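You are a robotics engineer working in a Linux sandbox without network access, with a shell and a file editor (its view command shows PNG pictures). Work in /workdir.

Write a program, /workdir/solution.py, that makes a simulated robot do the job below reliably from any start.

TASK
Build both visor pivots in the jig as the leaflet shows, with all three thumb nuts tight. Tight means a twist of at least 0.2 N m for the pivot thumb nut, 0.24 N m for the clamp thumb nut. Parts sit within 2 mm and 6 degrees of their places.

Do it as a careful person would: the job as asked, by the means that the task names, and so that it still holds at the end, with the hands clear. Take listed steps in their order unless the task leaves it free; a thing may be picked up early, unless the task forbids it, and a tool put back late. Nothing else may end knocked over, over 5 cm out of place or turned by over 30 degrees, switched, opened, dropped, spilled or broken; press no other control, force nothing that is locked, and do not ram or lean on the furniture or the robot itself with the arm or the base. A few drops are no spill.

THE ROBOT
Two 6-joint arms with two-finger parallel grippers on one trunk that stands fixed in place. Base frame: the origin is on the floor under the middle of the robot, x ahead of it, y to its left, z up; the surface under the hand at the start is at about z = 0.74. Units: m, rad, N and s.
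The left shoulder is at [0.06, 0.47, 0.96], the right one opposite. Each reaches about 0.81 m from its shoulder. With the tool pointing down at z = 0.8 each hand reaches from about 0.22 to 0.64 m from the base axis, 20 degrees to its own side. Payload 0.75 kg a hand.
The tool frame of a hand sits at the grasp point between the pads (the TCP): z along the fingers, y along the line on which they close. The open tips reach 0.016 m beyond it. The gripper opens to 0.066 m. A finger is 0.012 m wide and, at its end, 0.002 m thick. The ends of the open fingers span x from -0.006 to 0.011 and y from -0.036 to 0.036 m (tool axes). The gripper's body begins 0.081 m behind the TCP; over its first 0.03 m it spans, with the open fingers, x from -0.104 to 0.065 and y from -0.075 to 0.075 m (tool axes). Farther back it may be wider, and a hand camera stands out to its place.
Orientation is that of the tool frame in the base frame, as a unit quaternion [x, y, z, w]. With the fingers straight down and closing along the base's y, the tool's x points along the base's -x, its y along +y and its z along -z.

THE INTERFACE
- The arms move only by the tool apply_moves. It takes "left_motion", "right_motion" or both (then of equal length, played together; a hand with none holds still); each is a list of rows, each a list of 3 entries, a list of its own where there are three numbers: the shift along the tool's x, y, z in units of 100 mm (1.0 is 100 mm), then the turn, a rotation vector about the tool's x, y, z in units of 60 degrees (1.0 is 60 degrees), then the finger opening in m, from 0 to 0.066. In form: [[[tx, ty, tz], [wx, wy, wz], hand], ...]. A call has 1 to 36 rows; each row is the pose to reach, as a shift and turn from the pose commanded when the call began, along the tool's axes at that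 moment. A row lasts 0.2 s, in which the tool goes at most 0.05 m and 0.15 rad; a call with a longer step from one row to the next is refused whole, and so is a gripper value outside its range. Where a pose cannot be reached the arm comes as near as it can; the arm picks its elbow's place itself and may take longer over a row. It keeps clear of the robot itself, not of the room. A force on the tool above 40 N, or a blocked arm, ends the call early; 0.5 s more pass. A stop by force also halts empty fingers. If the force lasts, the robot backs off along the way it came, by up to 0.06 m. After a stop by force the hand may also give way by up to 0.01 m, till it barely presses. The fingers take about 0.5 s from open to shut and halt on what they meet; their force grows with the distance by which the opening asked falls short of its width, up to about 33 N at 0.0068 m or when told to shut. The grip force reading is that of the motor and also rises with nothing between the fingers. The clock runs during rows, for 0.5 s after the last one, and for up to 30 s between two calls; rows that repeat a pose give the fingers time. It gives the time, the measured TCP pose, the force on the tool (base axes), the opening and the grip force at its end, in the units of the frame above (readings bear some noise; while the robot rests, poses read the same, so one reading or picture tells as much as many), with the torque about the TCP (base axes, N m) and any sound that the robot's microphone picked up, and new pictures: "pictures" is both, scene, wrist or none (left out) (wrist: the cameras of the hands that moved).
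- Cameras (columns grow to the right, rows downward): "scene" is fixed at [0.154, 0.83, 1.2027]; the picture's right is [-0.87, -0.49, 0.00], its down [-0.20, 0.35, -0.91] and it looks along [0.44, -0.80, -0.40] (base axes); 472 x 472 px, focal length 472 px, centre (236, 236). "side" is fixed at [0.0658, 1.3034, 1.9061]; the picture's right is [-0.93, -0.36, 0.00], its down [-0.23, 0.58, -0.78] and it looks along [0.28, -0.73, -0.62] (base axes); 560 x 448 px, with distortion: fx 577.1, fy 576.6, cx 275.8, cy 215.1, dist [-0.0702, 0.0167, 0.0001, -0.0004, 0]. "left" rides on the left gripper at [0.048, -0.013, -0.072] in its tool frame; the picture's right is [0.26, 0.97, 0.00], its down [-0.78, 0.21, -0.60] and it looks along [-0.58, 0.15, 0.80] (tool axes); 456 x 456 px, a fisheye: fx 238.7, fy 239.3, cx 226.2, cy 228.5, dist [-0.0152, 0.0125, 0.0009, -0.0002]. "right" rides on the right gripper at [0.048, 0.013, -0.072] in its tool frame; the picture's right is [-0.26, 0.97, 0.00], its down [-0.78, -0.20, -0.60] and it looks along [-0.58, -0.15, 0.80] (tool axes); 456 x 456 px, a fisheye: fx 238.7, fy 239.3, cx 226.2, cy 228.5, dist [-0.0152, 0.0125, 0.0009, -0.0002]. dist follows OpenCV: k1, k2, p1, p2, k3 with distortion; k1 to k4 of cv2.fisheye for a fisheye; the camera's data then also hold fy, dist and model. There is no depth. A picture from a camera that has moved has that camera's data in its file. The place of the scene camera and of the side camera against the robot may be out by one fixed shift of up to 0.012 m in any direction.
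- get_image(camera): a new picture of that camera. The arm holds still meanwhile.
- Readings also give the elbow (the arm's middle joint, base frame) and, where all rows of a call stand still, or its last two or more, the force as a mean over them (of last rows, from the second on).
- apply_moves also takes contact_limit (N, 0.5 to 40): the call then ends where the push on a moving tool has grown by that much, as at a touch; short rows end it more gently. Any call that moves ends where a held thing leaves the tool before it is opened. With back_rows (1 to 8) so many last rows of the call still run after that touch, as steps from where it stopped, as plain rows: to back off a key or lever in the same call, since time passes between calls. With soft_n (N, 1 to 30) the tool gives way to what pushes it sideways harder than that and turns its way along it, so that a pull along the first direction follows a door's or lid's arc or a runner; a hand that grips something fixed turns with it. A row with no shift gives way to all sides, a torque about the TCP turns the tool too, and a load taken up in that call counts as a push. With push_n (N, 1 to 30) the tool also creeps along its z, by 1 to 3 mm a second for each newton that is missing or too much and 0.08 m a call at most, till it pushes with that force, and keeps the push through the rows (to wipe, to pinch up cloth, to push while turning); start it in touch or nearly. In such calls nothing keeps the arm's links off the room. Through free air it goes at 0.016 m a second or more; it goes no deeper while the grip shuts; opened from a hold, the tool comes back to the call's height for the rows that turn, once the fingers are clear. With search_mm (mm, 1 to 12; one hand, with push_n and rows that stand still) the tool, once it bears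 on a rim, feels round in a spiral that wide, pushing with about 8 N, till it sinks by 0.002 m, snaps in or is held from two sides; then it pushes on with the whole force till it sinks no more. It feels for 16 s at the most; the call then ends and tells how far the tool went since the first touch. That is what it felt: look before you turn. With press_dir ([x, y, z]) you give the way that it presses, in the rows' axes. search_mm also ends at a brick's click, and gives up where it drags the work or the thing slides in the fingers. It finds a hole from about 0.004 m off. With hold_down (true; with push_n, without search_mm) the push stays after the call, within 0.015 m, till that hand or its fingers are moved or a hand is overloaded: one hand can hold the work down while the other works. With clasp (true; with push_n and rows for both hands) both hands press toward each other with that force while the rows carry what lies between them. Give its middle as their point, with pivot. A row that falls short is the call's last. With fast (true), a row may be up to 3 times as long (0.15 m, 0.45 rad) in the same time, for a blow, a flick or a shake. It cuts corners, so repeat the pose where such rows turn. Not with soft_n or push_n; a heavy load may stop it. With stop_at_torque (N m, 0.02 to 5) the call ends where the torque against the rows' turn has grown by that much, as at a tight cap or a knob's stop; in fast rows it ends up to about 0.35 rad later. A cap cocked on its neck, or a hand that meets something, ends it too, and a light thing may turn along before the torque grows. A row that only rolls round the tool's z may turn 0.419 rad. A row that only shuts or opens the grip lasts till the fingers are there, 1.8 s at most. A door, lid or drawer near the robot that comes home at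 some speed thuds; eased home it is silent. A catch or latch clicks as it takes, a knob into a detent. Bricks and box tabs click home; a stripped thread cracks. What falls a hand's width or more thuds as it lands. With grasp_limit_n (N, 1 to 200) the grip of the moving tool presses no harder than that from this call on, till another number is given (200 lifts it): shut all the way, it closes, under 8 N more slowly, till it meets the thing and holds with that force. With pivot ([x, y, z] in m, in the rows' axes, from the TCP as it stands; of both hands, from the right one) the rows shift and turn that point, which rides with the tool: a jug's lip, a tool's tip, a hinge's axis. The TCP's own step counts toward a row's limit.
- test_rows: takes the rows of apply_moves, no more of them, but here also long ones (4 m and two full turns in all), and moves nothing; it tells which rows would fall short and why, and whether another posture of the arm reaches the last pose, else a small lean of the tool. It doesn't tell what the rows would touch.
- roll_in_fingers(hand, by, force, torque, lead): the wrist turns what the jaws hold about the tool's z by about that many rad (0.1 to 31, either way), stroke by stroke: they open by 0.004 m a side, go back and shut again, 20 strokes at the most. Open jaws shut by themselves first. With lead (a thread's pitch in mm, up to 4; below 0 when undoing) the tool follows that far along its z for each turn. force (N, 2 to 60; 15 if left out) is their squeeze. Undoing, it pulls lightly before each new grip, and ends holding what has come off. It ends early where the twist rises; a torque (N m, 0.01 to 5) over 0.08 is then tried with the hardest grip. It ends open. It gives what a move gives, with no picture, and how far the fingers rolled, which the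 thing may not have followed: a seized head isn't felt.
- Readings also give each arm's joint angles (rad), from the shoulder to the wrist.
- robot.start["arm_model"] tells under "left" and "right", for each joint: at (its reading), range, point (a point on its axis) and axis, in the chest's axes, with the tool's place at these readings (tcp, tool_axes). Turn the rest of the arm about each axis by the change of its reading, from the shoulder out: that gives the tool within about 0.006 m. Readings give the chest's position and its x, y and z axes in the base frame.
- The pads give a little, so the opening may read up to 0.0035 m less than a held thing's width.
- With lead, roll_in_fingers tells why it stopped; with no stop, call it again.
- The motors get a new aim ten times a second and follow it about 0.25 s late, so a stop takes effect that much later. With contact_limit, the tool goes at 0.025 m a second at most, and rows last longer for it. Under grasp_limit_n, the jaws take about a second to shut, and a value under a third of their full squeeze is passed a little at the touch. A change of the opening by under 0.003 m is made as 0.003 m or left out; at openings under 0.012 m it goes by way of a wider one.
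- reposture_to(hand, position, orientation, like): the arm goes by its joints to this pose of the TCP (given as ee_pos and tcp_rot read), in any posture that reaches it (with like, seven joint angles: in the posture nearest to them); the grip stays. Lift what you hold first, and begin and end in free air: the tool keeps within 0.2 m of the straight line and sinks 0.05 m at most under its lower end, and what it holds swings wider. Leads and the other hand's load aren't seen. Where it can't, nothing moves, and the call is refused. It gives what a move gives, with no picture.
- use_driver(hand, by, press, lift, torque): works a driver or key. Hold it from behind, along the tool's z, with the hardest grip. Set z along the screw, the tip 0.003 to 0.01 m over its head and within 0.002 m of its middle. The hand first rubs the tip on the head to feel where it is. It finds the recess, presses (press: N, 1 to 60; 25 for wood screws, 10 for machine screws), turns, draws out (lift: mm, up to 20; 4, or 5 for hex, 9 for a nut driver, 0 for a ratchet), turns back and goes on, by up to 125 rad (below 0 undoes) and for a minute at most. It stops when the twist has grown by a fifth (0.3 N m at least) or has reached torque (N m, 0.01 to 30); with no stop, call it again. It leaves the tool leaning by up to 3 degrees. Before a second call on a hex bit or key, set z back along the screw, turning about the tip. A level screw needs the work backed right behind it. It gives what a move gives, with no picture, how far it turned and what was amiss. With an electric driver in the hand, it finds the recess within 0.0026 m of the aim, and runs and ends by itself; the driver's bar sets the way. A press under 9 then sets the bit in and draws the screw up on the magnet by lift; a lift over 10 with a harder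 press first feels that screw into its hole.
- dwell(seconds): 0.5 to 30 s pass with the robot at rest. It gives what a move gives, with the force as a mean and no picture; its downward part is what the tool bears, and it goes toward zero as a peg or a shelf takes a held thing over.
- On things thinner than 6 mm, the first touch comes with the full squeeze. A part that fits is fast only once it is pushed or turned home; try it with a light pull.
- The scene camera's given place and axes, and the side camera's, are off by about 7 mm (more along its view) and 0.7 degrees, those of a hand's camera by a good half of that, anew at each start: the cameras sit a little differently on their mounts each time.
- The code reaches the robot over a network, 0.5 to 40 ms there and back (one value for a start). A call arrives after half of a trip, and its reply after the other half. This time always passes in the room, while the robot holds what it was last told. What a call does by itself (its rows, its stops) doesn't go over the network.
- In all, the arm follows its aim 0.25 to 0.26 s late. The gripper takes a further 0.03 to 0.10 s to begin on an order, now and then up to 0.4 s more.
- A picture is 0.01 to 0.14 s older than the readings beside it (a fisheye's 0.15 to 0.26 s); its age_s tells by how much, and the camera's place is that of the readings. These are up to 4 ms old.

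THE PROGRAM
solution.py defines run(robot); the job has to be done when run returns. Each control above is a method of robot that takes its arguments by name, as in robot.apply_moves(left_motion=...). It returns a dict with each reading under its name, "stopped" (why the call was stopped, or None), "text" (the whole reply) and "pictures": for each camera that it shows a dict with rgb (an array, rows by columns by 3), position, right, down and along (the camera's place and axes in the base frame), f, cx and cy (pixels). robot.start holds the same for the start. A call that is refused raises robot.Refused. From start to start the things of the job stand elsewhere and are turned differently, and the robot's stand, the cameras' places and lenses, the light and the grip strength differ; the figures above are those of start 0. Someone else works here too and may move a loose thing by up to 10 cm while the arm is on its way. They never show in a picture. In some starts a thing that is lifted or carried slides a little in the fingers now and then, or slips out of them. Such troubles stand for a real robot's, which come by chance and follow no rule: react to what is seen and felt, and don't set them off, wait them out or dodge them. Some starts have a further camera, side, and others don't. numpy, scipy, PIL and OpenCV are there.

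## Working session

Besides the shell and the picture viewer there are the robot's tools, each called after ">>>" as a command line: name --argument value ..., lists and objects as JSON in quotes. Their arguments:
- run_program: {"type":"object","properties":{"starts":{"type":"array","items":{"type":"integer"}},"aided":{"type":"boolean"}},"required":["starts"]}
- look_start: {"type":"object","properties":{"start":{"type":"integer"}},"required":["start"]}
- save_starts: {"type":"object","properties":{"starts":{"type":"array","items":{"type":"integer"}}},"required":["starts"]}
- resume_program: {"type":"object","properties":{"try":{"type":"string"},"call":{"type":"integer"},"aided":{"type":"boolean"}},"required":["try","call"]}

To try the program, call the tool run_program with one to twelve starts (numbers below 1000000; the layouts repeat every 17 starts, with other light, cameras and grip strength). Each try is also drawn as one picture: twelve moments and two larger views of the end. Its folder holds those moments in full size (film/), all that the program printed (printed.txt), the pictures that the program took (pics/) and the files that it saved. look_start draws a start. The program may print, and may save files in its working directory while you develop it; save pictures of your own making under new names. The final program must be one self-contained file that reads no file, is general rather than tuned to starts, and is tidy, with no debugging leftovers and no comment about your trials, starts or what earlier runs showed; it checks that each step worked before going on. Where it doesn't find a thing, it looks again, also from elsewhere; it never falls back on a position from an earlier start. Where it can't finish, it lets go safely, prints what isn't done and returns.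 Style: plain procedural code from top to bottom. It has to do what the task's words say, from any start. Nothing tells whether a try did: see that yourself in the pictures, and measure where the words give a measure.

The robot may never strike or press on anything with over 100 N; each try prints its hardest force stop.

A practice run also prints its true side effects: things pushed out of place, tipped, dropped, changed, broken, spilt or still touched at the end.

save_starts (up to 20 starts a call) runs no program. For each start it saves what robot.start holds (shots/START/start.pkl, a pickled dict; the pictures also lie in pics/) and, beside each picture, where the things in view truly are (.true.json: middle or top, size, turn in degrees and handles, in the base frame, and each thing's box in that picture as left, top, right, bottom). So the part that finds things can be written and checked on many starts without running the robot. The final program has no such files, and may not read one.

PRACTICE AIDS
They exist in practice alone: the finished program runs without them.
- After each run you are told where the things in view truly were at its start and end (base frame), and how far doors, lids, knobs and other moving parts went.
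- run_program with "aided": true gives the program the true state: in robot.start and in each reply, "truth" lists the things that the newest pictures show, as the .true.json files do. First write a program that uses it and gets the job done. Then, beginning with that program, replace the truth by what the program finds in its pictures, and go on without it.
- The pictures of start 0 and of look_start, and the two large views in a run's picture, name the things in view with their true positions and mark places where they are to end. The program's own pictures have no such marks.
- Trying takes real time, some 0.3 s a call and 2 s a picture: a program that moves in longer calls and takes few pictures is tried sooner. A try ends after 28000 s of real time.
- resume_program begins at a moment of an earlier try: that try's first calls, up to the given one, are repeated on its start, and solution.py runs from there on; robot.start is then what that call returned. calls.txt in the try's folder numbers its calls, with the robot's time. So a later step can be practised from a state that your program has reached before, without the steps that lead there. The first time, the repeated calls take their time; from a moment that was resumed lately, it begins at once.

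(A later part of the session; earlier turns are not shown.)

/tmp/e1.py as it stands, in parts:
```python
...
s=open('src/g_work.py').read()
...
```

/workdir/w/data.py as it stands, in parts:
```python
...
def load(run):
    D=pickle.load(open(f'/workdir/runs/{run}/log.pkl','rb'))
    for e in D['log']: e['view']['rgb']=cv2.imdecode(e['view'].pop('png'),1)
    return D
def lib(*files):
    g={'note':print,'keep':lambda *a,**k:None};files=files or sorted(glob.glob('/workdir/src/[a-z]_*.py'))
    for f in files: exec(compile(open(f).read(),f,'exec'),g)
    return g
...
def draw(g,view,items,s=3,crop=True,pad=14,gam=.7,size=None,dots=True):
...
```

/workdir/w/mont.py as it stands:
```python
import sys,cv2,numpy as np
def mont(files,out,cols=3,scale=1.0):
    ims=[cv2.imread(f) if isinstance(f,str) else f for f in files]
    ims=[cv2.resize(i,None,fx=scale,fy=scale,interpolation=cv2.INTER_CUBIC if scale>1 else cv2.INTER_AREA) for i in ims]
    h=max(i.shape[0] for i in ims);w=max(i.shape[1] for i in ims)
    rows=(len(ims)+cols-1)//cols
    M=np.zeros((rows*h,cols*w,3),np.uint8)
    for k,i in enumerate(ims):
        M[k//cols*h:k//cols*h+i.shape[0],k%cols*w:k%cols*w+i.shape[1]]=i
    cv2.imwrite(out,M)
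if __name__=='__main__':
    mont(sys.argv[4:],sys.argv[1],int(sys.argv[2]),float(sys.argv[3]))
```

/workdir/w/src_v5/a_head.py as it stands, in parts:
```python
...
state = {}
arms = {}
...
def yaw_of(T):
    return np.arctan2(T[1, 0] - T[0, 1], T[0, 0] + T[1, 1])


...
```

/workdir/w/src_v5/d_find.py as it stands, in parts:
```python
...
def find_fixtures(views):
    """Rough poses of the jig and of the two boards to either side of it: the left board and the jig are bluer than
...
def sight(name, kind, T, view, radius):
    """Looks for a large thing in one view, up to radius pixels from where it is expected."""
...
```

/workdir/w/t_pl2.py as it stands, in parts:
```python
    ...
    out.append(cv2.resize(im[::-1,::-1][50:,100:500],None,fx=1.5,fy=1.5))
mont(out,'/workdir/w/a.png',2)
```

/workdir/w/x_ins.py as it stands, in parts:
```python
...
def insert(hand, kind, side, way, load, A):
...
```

View /workdir/runs/028_start68/film.png

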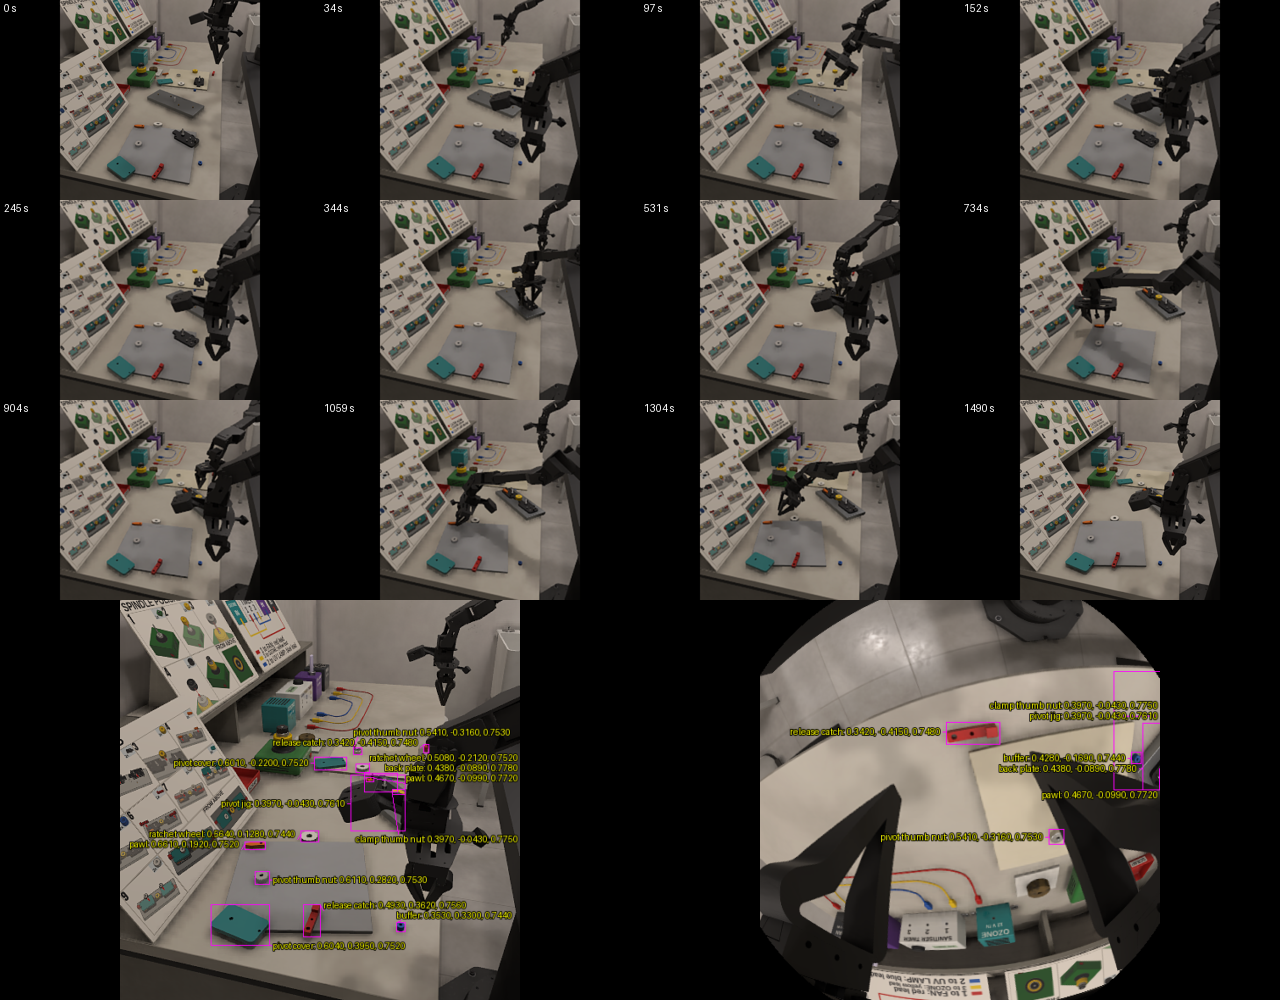

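```bash
cd /workdir; export OMP_NUM_THREADS=1 OPENBLAS_NUM_THREADS=1; cat w/data.py; cat > w/t_board.py <<'E'
"""t_board.py RUN calls...  : overlay boards"""
import sys,time;sys.path.insert(0,'w')
from data import *
g=lib();G=type('G',(),g);g['note']=lambda *a:None
out=[]
for a in sys.argv[1:]:
    if '_' in a: D=load(a);G.arms.update(D['arms']);G.state.update(D['state']);continue
    for e in [e for e in D['log'] if str(e['call'])==a][:2]:
        v=e['view'];items=[('board',G.state['things'][h]) for h in G.HANDS]
        if 'pose' in e: items.append((e['kind'],e['pose']))
        im=draw(g,v,items,size=520,pad=0,crop=False);cv2.putText(im,'%s %d'%(e['tag'],e['call']),(4,14),0,.5,(0,255,255));out.append(im)
mont(out[:9],'/workdir/w/a.png',3)
E
python w/t_board.py 028_start68 131 329 334; head -12 runs/028_start68/dbg.txt | cut -c1-250
```

```text
import pickle,cv2,numpy as np,glob,sys
sys.path.insert(0,'/workdir/w')
from mont import mont
def load(run):
    D=pickle.load(open(f'/workdir/runs/{run}/log.pkl','rb'))
    for e in D['log']: e['view']['rgb']=cv2.imdecode(e['view'].pop('png'),1)
    return D
def lib(*files):
    g={'note':print,'keep':lambda *a,**k:None};files=files or sorted(glob.glob('/workdir/src/[a-z]_*.py'))
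    for f in files: exec(compile(open(f).read(),f,'exec'),g)
    return g
np.set_printoptions(suppress=True,precision=1,linewidth=220)
NAMES={'pivot jig':'jig','back plate':'plate','ratchet wheel':'wheel','pawl':'pawl','buffer':'buffer','release catch':'catch','pivot cover':'cover','pivot thumb nut':'nut','clamp thumb nut':'clamp'}
def draw(g,view,items,s=3,crop=True,pad=14,gam=.7,size=None,dots=True):
    U=[]
    for kind,T in items:
        rows=g['visible_edges'](kind,T,view,[i for i in items if i[1] is not T]);u=g['project'](view,g['apply'](g['inv'](g['camera'](view))@T,rows[:,:3]));U.append(u)
    u=np.concatenate(U) if U else np.zeros((0,2))
    a,b=(np.maximum(U[0].min(0)-pad,0).astype(int),np.minimum(U[0].max(0)+pad,455).astype(int)) if crop else (np.zeros(2,int),np.array([456,456]))
    if (b-a).min()<5: a,b=np.zeros(2,int),np.array([456,456])
    if size: s=size/(b-a).max()
    im=cv2.resize(view['rgb'][a[1]:b[1],a[0]:b[0],::-1],None,fx=s,fy=s,interpolation=cv2.INTER_CUBIC);im=((im/255.)**gam*255).astype(np.uint8)
    fr=g['is_free'](g['prepare'](view),u)
    for p,f in zip((u-a+.5)*s-.5,fr) if dots else (): cv2.circle(im,(int(round(p[0])),int(round(p[1]))),1 if s>3.5 else 0,(255,0,255) if f else (0,255,0),-1)
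    return im
def setup(g,D):
    g['state'].clear();g['arms'].clear()
    for h in ('left','right'): g['set_up_arm'](h,D['start'])
def truths(D):
    T={}
    for L in [D['start'].get('truth')]+[e['truth'] for e in D['log']]:
        for t in L or []:
            if not any(n==t['name'] and np.linalg.norm(np.array(c)-t['centre'])<.01 for n,c in T): T[t['name'],tuple(t['centre'])]=t
    return list(T.values())
def calibrated(g,r):
    D=load(r);setup(g,D);er,th,fr=pickle.load(open(f'/workdir/runs/{r}/cal.pkl','rb'));g['state']['front']=fr
    for h in er:g['arms'][h].update(er[h])
    return D,th
RUNS=[r.split('/')[-1] for r in sorted(glob.glob('/workdir/runs/00[78]_*'))]
[22 38s] mount left [ 5.  -4.   0.5  1.4 -0.3 -2.8] 0.98
[22 38s] mount right [-3.9  2.2 -3.8  2.1  1.  -2.6] 0.98
[38 97s] calibration 19 [5.  4.8 4.  2.  3.1 1.9 2.7 5.2 1.2 1.3 5.8 3.7 3.9 2.7 2.1 4.8 2.3 4.  2.2]
[38 97s] left [ 15.4   5.6  -7.8 -74.5 -14.5 -13.   -0.5  -0.   -0.1   1.3   1.9   2.4]
[38 97s] right [ 17.9  11.8 -23.9 -34.1 -27.7  24.2  -0.1   0.2  -0.3  -8.8   2.8   1. ]
[38 97s] found catch [481.2 411.2 752. ] 0.77
[38 97s] found catch [ 352.5 -413.8  752. ] 0.76
[38 97s]   next catch 0.27
[38 97s] found pawl [611.2 208.8 752. ] 0.76
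[38 97s] found pawl [ 635.  -323.8  752. ] 0.69
[38 97s]   next pawl 0.01
[38 97s] found clamp [ 466.2 -396.2  752. ] 0.74
```

View /workdir/w/a.png

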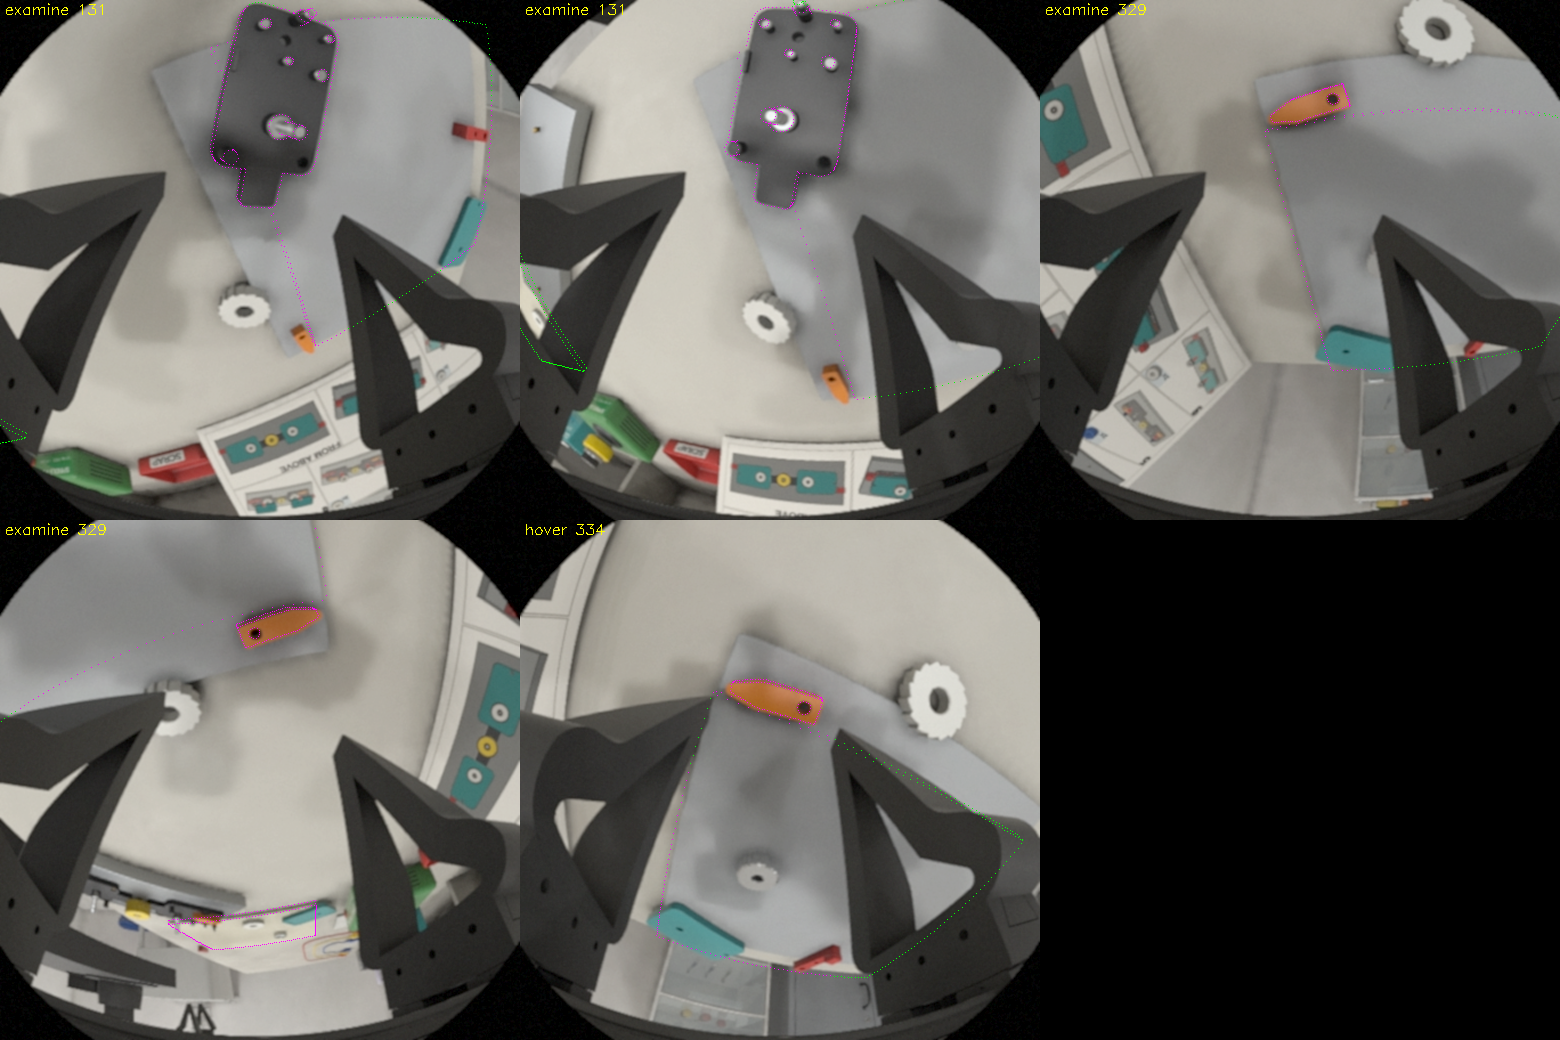

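```bash
cd /workdir; export OMP_NUM_THREADS=1 OPENBLAS_NUM_THREADS=1; python - <<'E'
import pickle
L=pickle.load(open('runs/028_start68/log.pkl','rb'))
print([(e['call'],e['tag'],e['view']['hand'][0]) for e in L['log'] if e['call']<135])
E
python w/t_board.py 028_start68 3 4 5 6 7 8 9 39 48
```

```text
[(22, 'survey', 'l'), (22, 'survey', 'l'), (22, 'survey', 'l'), (22, 'survey', 'l'), (22, 'survey', 'l'), (22, 'survey', 'l'), (22, 'survey', 'l'), (22, 'survey', 'l'), (22, 'survey', 'l'), (22, 'survey', 'r'), (22, 'survey', 'r'), (22, 'survey', 'r'), (22, 'survey', 'r'), (22, 'survey', 'r'), (22, 'survey', 'r'), (22, 'survey', 'r'), (22, 'survey', 'r'), (22, 'survey', 'r'), (29, 'jig', 'r'), (29, 'jig', 'r'), (29, 'jig', 'r'), (29, 'jig', 'r'), (29, 'jig', 'r'), (38, 'jig', 'l'), (38, 'jig', 'l'), (38, 'jig', 'l'), (38, 'jig', 'l'), (38, 'jig', 'l'), (38, 'jig', 'l'), (39, 'stud', 'l'), (48, 'drawn', 'l'), (50, 'stud', 'r'), (61, 'drawn', 'r'), (62, 'stud', 'r'), (72, 'drawn', 'r'), (73, 'stud', 'r'), (82, 'drawn', 'r'), (83, 'stud', 'r'), (94, 'drawn', 'r'), (95, 'stud', 'r'), (105, 'drawn', 'r'), (106, 'stud', 'r'), (117, 'drawn', 'r'), (118, 'stud', 'r'), (128, 'drawn', 'r'), (131, 'examine', 'l'), (131, 'examine', 'l'), (134, 'hover', 'l')]
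```

```bash
cd /workdir; export OMP_NUM_THREADS=1 OPENBLAS_NUM_THREADS=1; sed -i 's/\[:2\]:/[:6]:/' w/t_board.py; python w/t_board.py 028_start68 22 39 48 128
```

```text
(no output)
```

View /workdir/w/a.png

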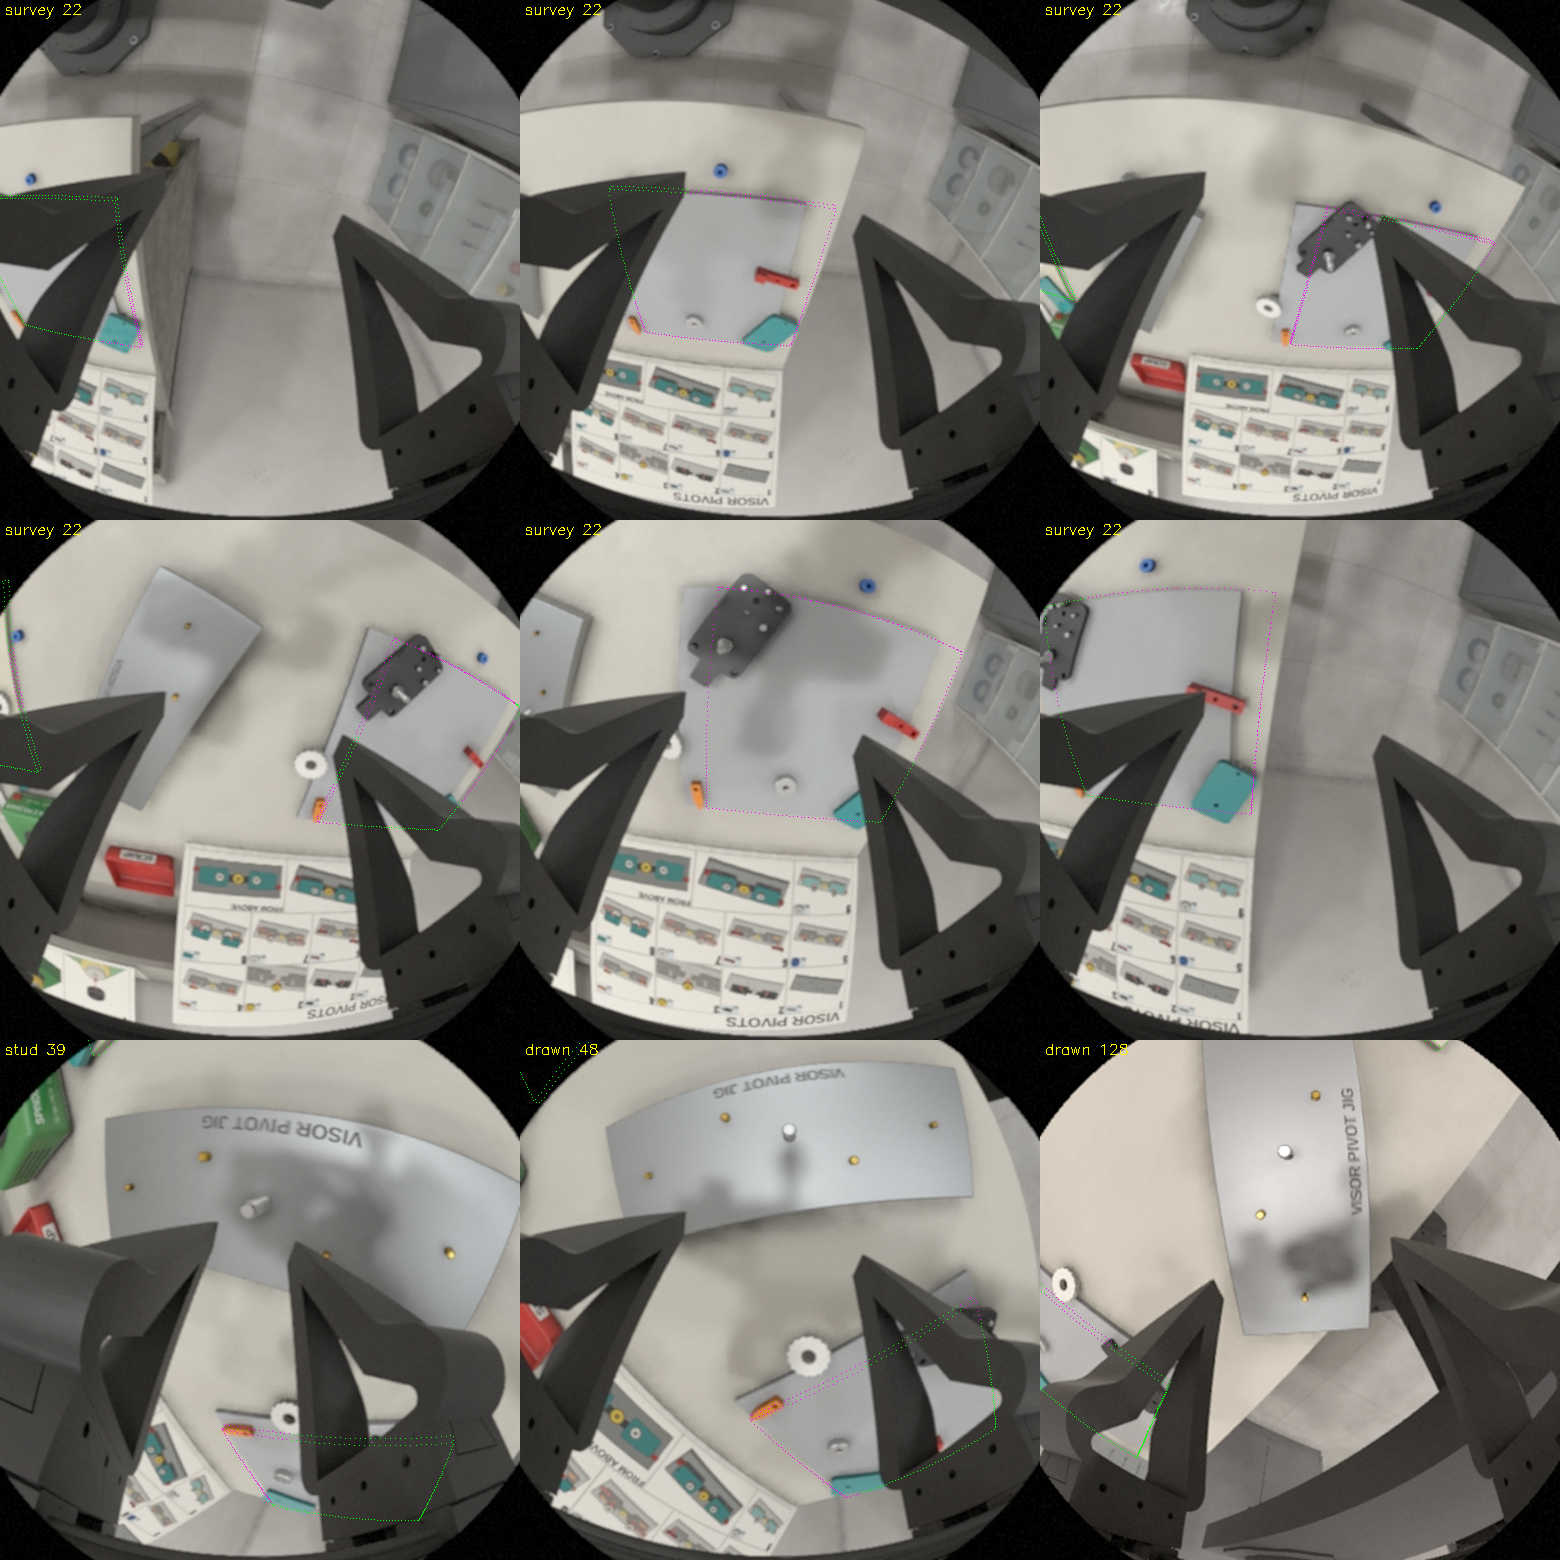

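```bash
cd /workdir; export OMP_NUM_THREADS=1 OPENBLAS_NUM_THREADS=1; python - <<'E'
import glob,re,numpy as np
rows=[]
for f in sorted(glob.glob('runs/0[12][0-9]_*/dbg.txt')):
    if '028_start68' in f: continue
    for l in open(f):
        m=re.search(r'examine (\w+) \[(.*?)\] \[(.*?)\] (True|False) ([\d.]+)',l)
        if m and m[4]=='True' and float(m[5])>0.52:
            p=[float(x) for x in m[2].split()];r=[float(x) for x in m[3].split()]
            if p[2]<750: rows.append((m[1],p[2],r[0]-p[2],f,p))
d=np.array([r[2] for r in rows]);print(len(d),d.mean(),d.std(),np.percentile(d,[0,1,5,50,95,99,100]))
for k in set(r[0] for r in rows):
    e=np.array([r[2] for r in rows if r[0]==k]);print(k,len(e),e.mean().round(1),e.std().round(1),e.min().round(1),e.max().round(1))
for r in rows:
    if abs(r[2]+1)>3.2: print(r)
E
ls runs | tr '\n' ' '; cat w/t_cal*.py 2>/dev/null | head -40; ls w
```

```text
517 -0.39555125725338425 1.342678238020679 [-5.7   -4.42  -2.8   -0.3    1.5    2.568  7.3  ]
clamp 41 -1.3 1.3 -3.3 2.9
buffer 77 0.5 1.2 -2.4 3.0
plate 85 0.0 0.9 -3.1 2.6
wheel 62 -0.5 1.1 -4.5 1.3
catch 59 -0.5 1.0 -3.2 2.1
cover 68 0.2 0.8 -1.9 1.5
nut 54 -1.9 1.7 -5.7 4.5
pawl 71 -0.7 1.3 -3.3 7.3
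('buffer', 740.0, 2.3999999999999773, 'runs/013_start1/dbg.txt', [290.1, 337.6, 740.0, -0.0, 0.0])
('nut', 740.0, 4.5, 'runs/017_start35/dbg.txt', [525.1, 175.9, 740.0, 0.0, 0.0])
('wheel', 748.0, -4.5, 'runs/018_start41/dbg.txt', [558.9, 459.9, 748.0, -0.0, 0.0])
('nut', 748.0, -4.5, 'runs/018_start41/dbg.txt', [393.9, 390.5, 748.0, 0.0, 0.0])
('buffer', 740.0, 2.3999999999999773, 'runs/018_start42/dbg.txt', [638.2, 353.8, 740.0, -0.0, 0.0])
('pawl', 740.0, 7.2999999999999545, 'runs/018_start51/dbg.txt', [596.7, 207.4, 740.0, -170.6, 0.0])
('nut', 748.0, -5.7000000000000455, 'runs/018_start51/dbg.txt', [552.9, -316.9, 748.0, -0.0, 0.0])
('buffer', 748.0, 3.0, 'runs/018_start54/dbg.txt', [463.6, 457.6, 748.0, -0.0, 0.0])
('nut', 748.0, -4.7000000000000455, 'runs/018_start57/dbg.txt', [521.1, -294.8, 748.0, -0.2, 0.0])
('plate', 748.0, 2.6000000000000227, 'runs/028_start60/dbg.txt', [350.6, -116.3, 748.0, 156.8, 0.0])
('buffer', 740.0, 2.2999999999999545, 'runs/028_start60/dbg.txt', [476.5, -334.6, 740.0, 0.0, 0.0])
('buffer', 748.0, 2.6000000000000227, 'runs/028_start61/dbg.txt', [363.0, 364.3, 748.0, 0.0, 0.0])
('nut', 748.0, -5.2000000000000455, 'runs/028_start62/dbg.txt', [584.6, -177.9, 748.0, -30.5, 0.0])
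('nut', 748.0, -4.5, 'runs/028_start62/dbg.txt', [585.5, -177.5, 748.0, -119.9, 0.0])
('clamp', 740.0, 2.8999999999999773, 'runs/028_start75/dbg.txt', [585.3, -330.7, 740.0, -0.0, 0.0])
002_start0 003_start0 003_start1 004_start16 004_start6 005_start16 006_start16 007_start0 007_start1 008_start19 008_start20 008_start21 008_start22 008_start24 008_start25 008_start26 008_start27 008_start29 008_start30 008_start31 008_start32 009_start1 009_start22 010_start1 010_start22 011_start1 012_start1 012_start22 013_start1 013_start22 014_start1 015_start1 016_start1 017_start34 017_start35 017_start36 017_start37 017_start39 017_start40 018_start41 018_start42 018_start43 018_start44 018_start45 018_start48 018_start50 018_start51 018_start52 018_start54 018_start55 018_start57 019_start55 020_start55 021_start48 022_start48 023_start48 024_start48 025_start48 026_start48 027_start48 028_start60 028_start61 028_start62 028_start63 028_start64 028_start65 028_start66 028_start68 028_start70 028_start72 028_start73 028_start75 import sys,time;sys.path.insert(0,'w')
from data import *
g=lib();g['note']=lambda *a:None
for r in sys.argv[1:]:
    D=load(r[5:]);setup(g,D);TT=truths(D)
    jig=[t for t in TT if t['name']=='pivot jig'][0];J=g['flat'](*np.array(jig['centre'][:2])*1e3,740,np.radians(jig['yaw']))
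    M=[]
    for h in ('left','right'):
        g['note']=lambda *a:M.extend(a[2:]);g['find_mount'](h,[e['view'] for e in D['log'] if e['tag']=='survey' and e['view']['hand']==h]);g['note']=lambda *a:None
    t0=time.time();th=g['find_fixtures']([e['view'] for e in D['log'] if e['tag'] in('survey','high')]);t1=time.time()
    f=lambda T:np.r_[T[:2,3],np.degrees(g['yaw_of'](T))]
    def err(T): d=f(T)-f(J);d[2]=(d[2]+90)%180-90;return d
    e0=err(th['jig'])
    S=g['calibrate']([e['view'] for e in D['log'] if e['tag'] in('survey','high','jig')],th)
    m=np.array([s['miss'] for s in S])
    print(r[5:],'jig',e0,err(th['jig']),'front',g['state']['front'],'L',f(th['left']),'R',f(th['right']),'n',len(S),sum(s['name']!='jig' for s in S),'miss',np.median(m).round(1),(m>5).sum(),'t %.1f %.1f'%(t1-t0,time.time()-t1))
    print('      ',M[0][:3],M[1],M[2][:3],M[3],*[(g['arms'][h]['errors']*np.repeat([1e3,1e3,1,1e3],3))[[1,2,6,7,8]] for h in ('left','right')])
    pickle.dump(({h:{k:g['arms'][h][k] for k in('errors','mount')} for h in ('left','right')},th,g['state']['front']),open(r+'/cal.pkl','wb'))
_snap.py
a.png
an1.py
an2.py
b.png
ba1.py
base.py
cal1.py
cam.py
data.py
dbg.py
dims1.py
dims2.py
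dims3.py
dims4.py
dims5.py
dims6.py
dims7.py
ed.py
edge0.py
fing.pkl
in.pkl
jigfit.pkl
kin.py
leaf.py
lint.py
look.py
mont.py
o1.txt
o2.txt
platefit.pkl
resume.py
runs
show.py
sr.py
src_v1
src_v2
src_v3
src_v3b
src_v4
src_v5
t_abs.py
t_b.py
t_bias.py
t_board.py
t_cal.py
t_case.py
t_clamp.py
t_col.py
t_cover.py
t_creep.py
t_crop.py
t_drag.py
t_drift.py
t_exam.py
t_find.py
t_fing.py
t_fing2.py
t_floor.py
t_full.py
t_grey.py
t_in.py
t_in2.py
t_jump.py
t_knurl.py
t_lag.py
t_land.py
t_lay.py
t_lev.py
t_log.py
t_moves.py
t_nuts.py
t_ov.py
t_part.py
t_pawl.py
t_peck.py
t_phase.py
t_pl2.py
t_plan.py
t_reg.py
t_res.py
t_side.py
t_stair.py
t_tap.py
t_tilt.py
t_top.py
t_truth.py
t_tw.py
t_work.py
t_x.py
t_z.py
t_zoom.py
tab.py
w
x_clamp.py
x_clamp2.py
x_clamp3.py
x_clamp4.py
x_clamp5.py
x_clamp6.py
x_creep.py
x_data.py
x_ins.py
x_nut.py
x_pull.py
x_push.py
x_stair.py
z2.py
z3.py
z4.py
zoom.py
```

```bash
cd /workdir; export OMP_NUM_THREADS=1 OPENBLAS_NUM_THREADS=1; cat > w/t_refind.py <<'E'
import sys,time;sys.path.insert(0,'w')
from data import *
g=lib();G=type('G',(),g);g['note']=lambda *a:None
f=lambda T:np.r_[T[:2,3],np.degrees(G.yaw_of(T))]
for r in sys.argv[1:]:
    r=r.split('/')[-1]
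    D=load(r);G.arms.update(D['arms']);G.state.update(D['state']);old=dict(D['state']['things']);fr=G.state['front']
    V=[e['view'] for e in D['log'] if e['tag']=='survey'][:18]
    th=G.find_fixtures(V)
    sc={}
    for h in G.HANDS:
        for n,T in (('old',old[h]),('new',th[h])):
            S=[s for v in V for s in G.sight(h,'board',T,v,10)]
            sc[h,n]=(len(S),round(np.mean([s['score'] for s in S]),2) if S else 0)
    print(r,*[(h,f(th[h])-f(old[h]),sc[h,'old'],sc[h,'new']) for h in G.HANDS],fr,G.state['front'],flush=True)
E
(python w/t_refind.py runs/028_* > w/o1.txt 2>&1 &) ; python w/t_refind.py runs/018_* > w/o2.txt 2>&1; sleep 5; cat w/o1.txt w/o2.txt | sed 's/array//g; s/np.float64//g'
```

```text
028_start60 ('left', ([-1.7, -2.2, -0.8]), (3, (0.6)), (3, (0.61))) ('right', ([-0.2,  2.3, -0.6]), (3, (0.76)), (3, (0.76))) 242.5 235.0
028_start61 ('left', ([-2.1,  0.7, -0.2]), (4, (0.6)), (4, (0.6))) ('right', ([-0.8, -0.8, -2. ]), (4, (0.72)), (4, (0.72))) 245.0 240.0
028_start62 ('left', ([-4.9,  0.4,  0.4]), (2, (0.48)), (3, (0.53))) ('right', ([-4.2,  0.4,  0.1]), (2, (0.7)), (2, (0.7))) 282.5 292.5
028_start63 ('left', ([-1.1, -1. ,  0.7]), (4, (0.56)), (4, (0.56))) ('right', ([-0.9,  1.6, -0.5]), (4, (0.68)), (4, (0.68))) 242.5 237.5
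028_start64 ('left', ([-1.6, -0.8,  0. ]), (3, (0.57)), (3, (0.57))) ('right', ([-1.5,  0.9, -0.4]), (4, (0.74)), (4, (0.74))) 192.5 195.0
028_start65 ('left', ([-4.3, -1.6, -0.3]), (4, (0.57)), (4, (0.57))) ('right', ([-1.6,  1.7,  1.1]), (4, (0.71)), (4, (0.71))) 242.5 242.5
028_start66 ('left', ([-1.5, -0.9, -0.9]), (3, (0.56)), (3, (0.57))) ('right', ([0. , 1.2, 0.1]), (3, (0.68)), (3, (0.68))) 235.0 242.5
028_start68 ('left', ([ -1.4, -30.3,  -1.7]), (4, (0.43)), (4, (0.41))) ('right', ([-0.3,  0.2, -0.5]), (3, (0.78)), (3, (0.78))) 280.0 295.0
028_start70 ('left', ([-1.8, -2.4, -0.5]), (4, (0.67)), (4, (0.67))) ('right', ([-1.6, -0.1, -1.2]), (2, (0.66)), (3, (0.67))) 235.0 242.5
028_start72 ('left', ([-2.5,  0.7, -1.3]), (4, (0.54)), (4, (0.55))) ('right', ([-2.4, -0.3, -1.1]), (3, (0.72)), (3, (0.72))) 295.0 300.0
028_start73 ('left', ([-3.2, -0.9, -1.1]), (6, (0.64)), (6, (0.63))) ('right', ([-0.2,  2.1,  0.2]), (4, (0.69)), (4, (0.69))) 235.0 242.5
028_start75 ('left', ([ 0.7, -3.9, -1.1]), (3, (0.47)), (3, (0.47))) ('right', ([ 0.6, -0.1, -0.2]), (3, (0.75)), (3, (0.75))) 237.5 235.0
018_start41 ('left', ([-1.5, -1. , -1.3]), (3, (0.55)), (3, (0.54))) ('right', ([ 1.7,  1.1, -0.1]), (3, (0.74)), (3, (0.74))) 232.5 235.0
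018_start42 ('left', ([-3. ,  1.2, -2.3]), (4, (0.65)), (4, (0.62))) ('right', ([-2.5, -0.8,  0.4]), (4, (0.69)), (4, (0.69))) 290.0 290.0
018_start43 ('left', ([-1.9, -1.8, -1.2]), (3, (0.6)), (3, (0.6))) ('right', ([ 0.1,  1.9, -1.1]), (3, (0.74)), (3, (0.74))) 240.0 235.0
018_start44 ('left', ([-2.3,  1.1, -0.1]), (4, (0.6)), (4, (0.6))) ('right', ([-3., -1., -2.]), (4, (0.69)), (4, (0.69))) 230.0 240.0
018_start45 ('left', ([-5.7,  0.4,  0.5]), (2, (0.51)), (2, (0.51))) ('right', ([-1.6, -0.6,  0. ]), (3, (0.74)), (3, (0.74))) 282.5 292.5
018_start48 ('left', ([-2.2, -0.9, -0.3]), (4, (0.64)), (4, (0.63))) ('right', ([-1.5,  0.5,  1. ]), (4, (0.69)), (4, (0.69))) 242.5 242.5
018_start50 ('left', ([ -2.3, -29.9,  -0.8]), (3, (0.51)), (3, (0.49))) ('right', ([-2.8,  0.1, -0.5]), (3, (0.8)), (3, (0.8))) 247.5 240.0
018_start51 ('left', ([ -2.8, -30.7,   1.8]), (4, (0.43)), (4, (0.4))) ('right', ([-1.5,  0.8, -0.7]), (3, (0.8)), (3, (0.79))) 282.5 292.5
018_start52 ('left', ([-1. , -2. , -0.7]), (4, (0.65)), (5, (0.67))) ('right', ([-1.1,  2.2,  0.5]), (4, (0.72)), (4, (0.72))) 235.0 237.5
018_start54 ('left', ([-1. , -1. ,  1.1]), (3, (0.58)), (3, (0.59))) ('right', ([-1.8,  0.5,  0.5]), (3, (0.86)), (3, (0.86))) 235.0 240.0
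018_start55 ('left', ([-1.7,  0. ,  1.7]), (4, (0.53)), (4, (0.53))) ('right', ([-0.4, -0.2, -1.1]), (3, (0.7)), (3, (0.7))) 295.0 297.5
018_start57 ('left', ([-1.3, -0.1, -0.2]), (3, (0.65)), (3, (0.65))) ('right', ([-0.6,  1.5,  0.4]), (3, (0.79)), (3, (0.79))) 235.0 240.0
```

```bash
cd /workdir; grep -n -E "MISHAP|=====|lay aside|drag|pull|push|plan|stopped|> " runs/028_start75/dbg.txt | cut -c1-220 | head -120
```

```text
29:[42 109s] ===== ('plate', 0)
30:[42 109s] plan 549.2851 inf [458.5 112.3 740.  149.5   0. ] front 237.5
32:[45 135s] pull left [458.1 113.1 769.1] [-21.2  11.3   0. ] 0.0
34:[49 141s]    pulled [-17.7  10.4   0.8] 7.2
37:[54 152s] plan 445.07736 inf [441.2 121.1 739.8 150.2   0. ] front 237.5
39:[55 155s] pull left [439.6 123.4 769.7] [-15.8   8.7   0. ] 0.0
41:[59 160s]    pulled [-14.4   8.8   0.7] 7.2
44:[64 171s] plan 471.60382 inf [426.8 130.1 739.3 149.9   0.1] front 237.5
46:[65 173s] pull left [425.4 132.1 770.2] [ 17.6 -16.3   0. ] 0.0
49:[70 180s]    pulled [ 18.9 -17.    9.2] 7.2
52:[75 190s] plan 459.38654 inf [445.7 112.6 740.3 150.3   0.1] front 237.5
54:[76 193s] pull left [444.5 114.1 770.4] [-31.5  17.5   0. ] 0.0
56:[80 199s]    pulled [-27.   16.8   1.2] 7.2
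59:[85 210s] plan 343.57764 inf [418.9 128.8 739.3 150.2   0.1] front 237.5
61:[88 219s] pull right [418.1 130.  773.3] [-49.3 -82.4   0. ] 0.6
63:[91 226s]   > apply_moves ['stopped in row 16 (right hand): the held thing left the tool; the commanded pose is now the measured one']
64:[93 227s]    pulled [-30.3 -48.4   5.7] 0.0
67:[100 245s] plan 336.8028 inf [408.6 114.4 740.1 149.6   0.1] front 237.5
69:[101 248s] pull right [408.6 115.2 772.9] [-43.  -72.2   0. ] 0.52
71:[104 256s]   > apply_moves ['stopped in row 20 (right hand): the held thing left the tool; the commanded pose is now the measured one']
72:[106 257s]    pulled [-43.6 -66.2  10.6] 0.0
75:[113 275s] plan 300.2253 inf [372.3  60.7 740.1 172.5   0.2] front 237.5
77:[117 287s] push left 1 0.8999999999999999 [276.2 141.6 762.9 -97.5   0.4] [280.8 -37.2 763.7 -43.4   0.4]
82:[123 294s]   > apply_moves ['stopped in row 7 (left hand): the force on the tool passed its limit at 40 N (the readings are from after the stop); the commanded pose is now the measured one']
83:[123 294s]    pushed [   8.8 -143.6   -7.6] [ 0.3 -0.3  1.9]
86:[129 306s] plan 307.87347 inf [367.3  48.8 739.5 178.7   0.2] front 237.5
88:[132 315s] pull right [370.6  49.1 769.8] [ 7. 23.  0.] 0.24
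90:[135 320s]   > apply_moves ['stopped in row 6 (right hand): the force on the tool passed its limit at 40 N (the readings are from after the stop); the commanded pose is now the measured one']
91:[137 322s]   > apply_moves ['stopped in row 5 (right hand): the held thing left the tool; the commanded pose is now the measured one']
92:[139 324s]    pulled [ 7.2 36.7 38.9] 0.0
95:[146 341s] plan 292.60095 inf [376.7  70.1 740.5 178.3   0. ] front 237.5
97:[150 352s] push left 1 0.8999999999999999 [273.3 141.1 762.2 -91.7   0.5] [295.9 -36.2 763.  -37.6   0.5]
100:[155 363s]   > apply_moves ['stopped in row 10 (left hand): the force on the tool passed its limit at 40 N (the readings are from after the stop); the commanded pose is now the measured one']
101:[155 363s]    pushed [ 20.6 -10.1  -1.2] [  6.1 -12.8  -2.6]
104:[161 374s] MISHAP the jig does not come within reach
130:[182 417s] ===== ('plate', 0)
131:[182 417s] plan 151.94891 inf [ 399.6   -7.8  740.  -140.3    0.1] front 237.5
133:[184 432s] pull left [399.5  -7.1 770. ] [-17.7  44.6   0. ] 0.04
135:[188 438s]    pulled [-17.8  39.5   1.1] 7.6
138:[193 448s] plan 25.0 25.0 [ 382.    31.4  738.9 -135.7    0.1] front 237.5
158:[215 487s] ===== ('plate', 1)
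226:[273 601s] ===== ('clamp', 0)
228:[278 618s] lay aside right clamp grip [ 4.   0.  21.3  0.   0. ] to [278.3  58.4 762.3  45.    0. ]
294:[377 799s]   > apply_moves ['stopped in row 4 (left hand): the torque grew by the amount asked; the commanded pose is now the measured one']
314:[407 853s] ===== ('pawl', 1)
319:[416 879s] MISHAP the pawl is not where it seemed to be
342:[439 925s] ===== ('pawl', 1)
367:[467 986s] ===== ('pawl', 0)
413:[512 1073s] MISHAP the jig is not where it should be
435:[539 1124s] ===== ('pawl', 0)
471:[575 1198s] ===== ('buffer', 0)
495:[601 1244s] ===== ('buffer', 1)
520:[629 1293s] ===== ('catch', 1)
522:[633 1306s] lay aside left catch grip [17.5  0.  19.3  0.   0. ] to [523.5 371.6 768.3  90.    0. ]
549:[672 1374s] ===== ('catch', 0)
579:[705 1436s] ===== ('wheel', 0)
608:[733 1484s] ===== ('wheel', 1)
658:[780 1582s] ===== ('cover', 1)
792:[890 1815s] MISHAP the cover does not go onto its pin
807:[917 1870s] ===== ('cover', 1)
910:[995 2047s] MISHAP the cover does not go onto its pin
925:[1022 2101s] ===== ('cover', 1)
1028:[1102 2277s] MISHAP the cover does not go onto its pin
1043:[1129 2330s] ===== ('cover', 1)
1156:[1218 2532s] MISHAP the cover does not go onto its pin
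```

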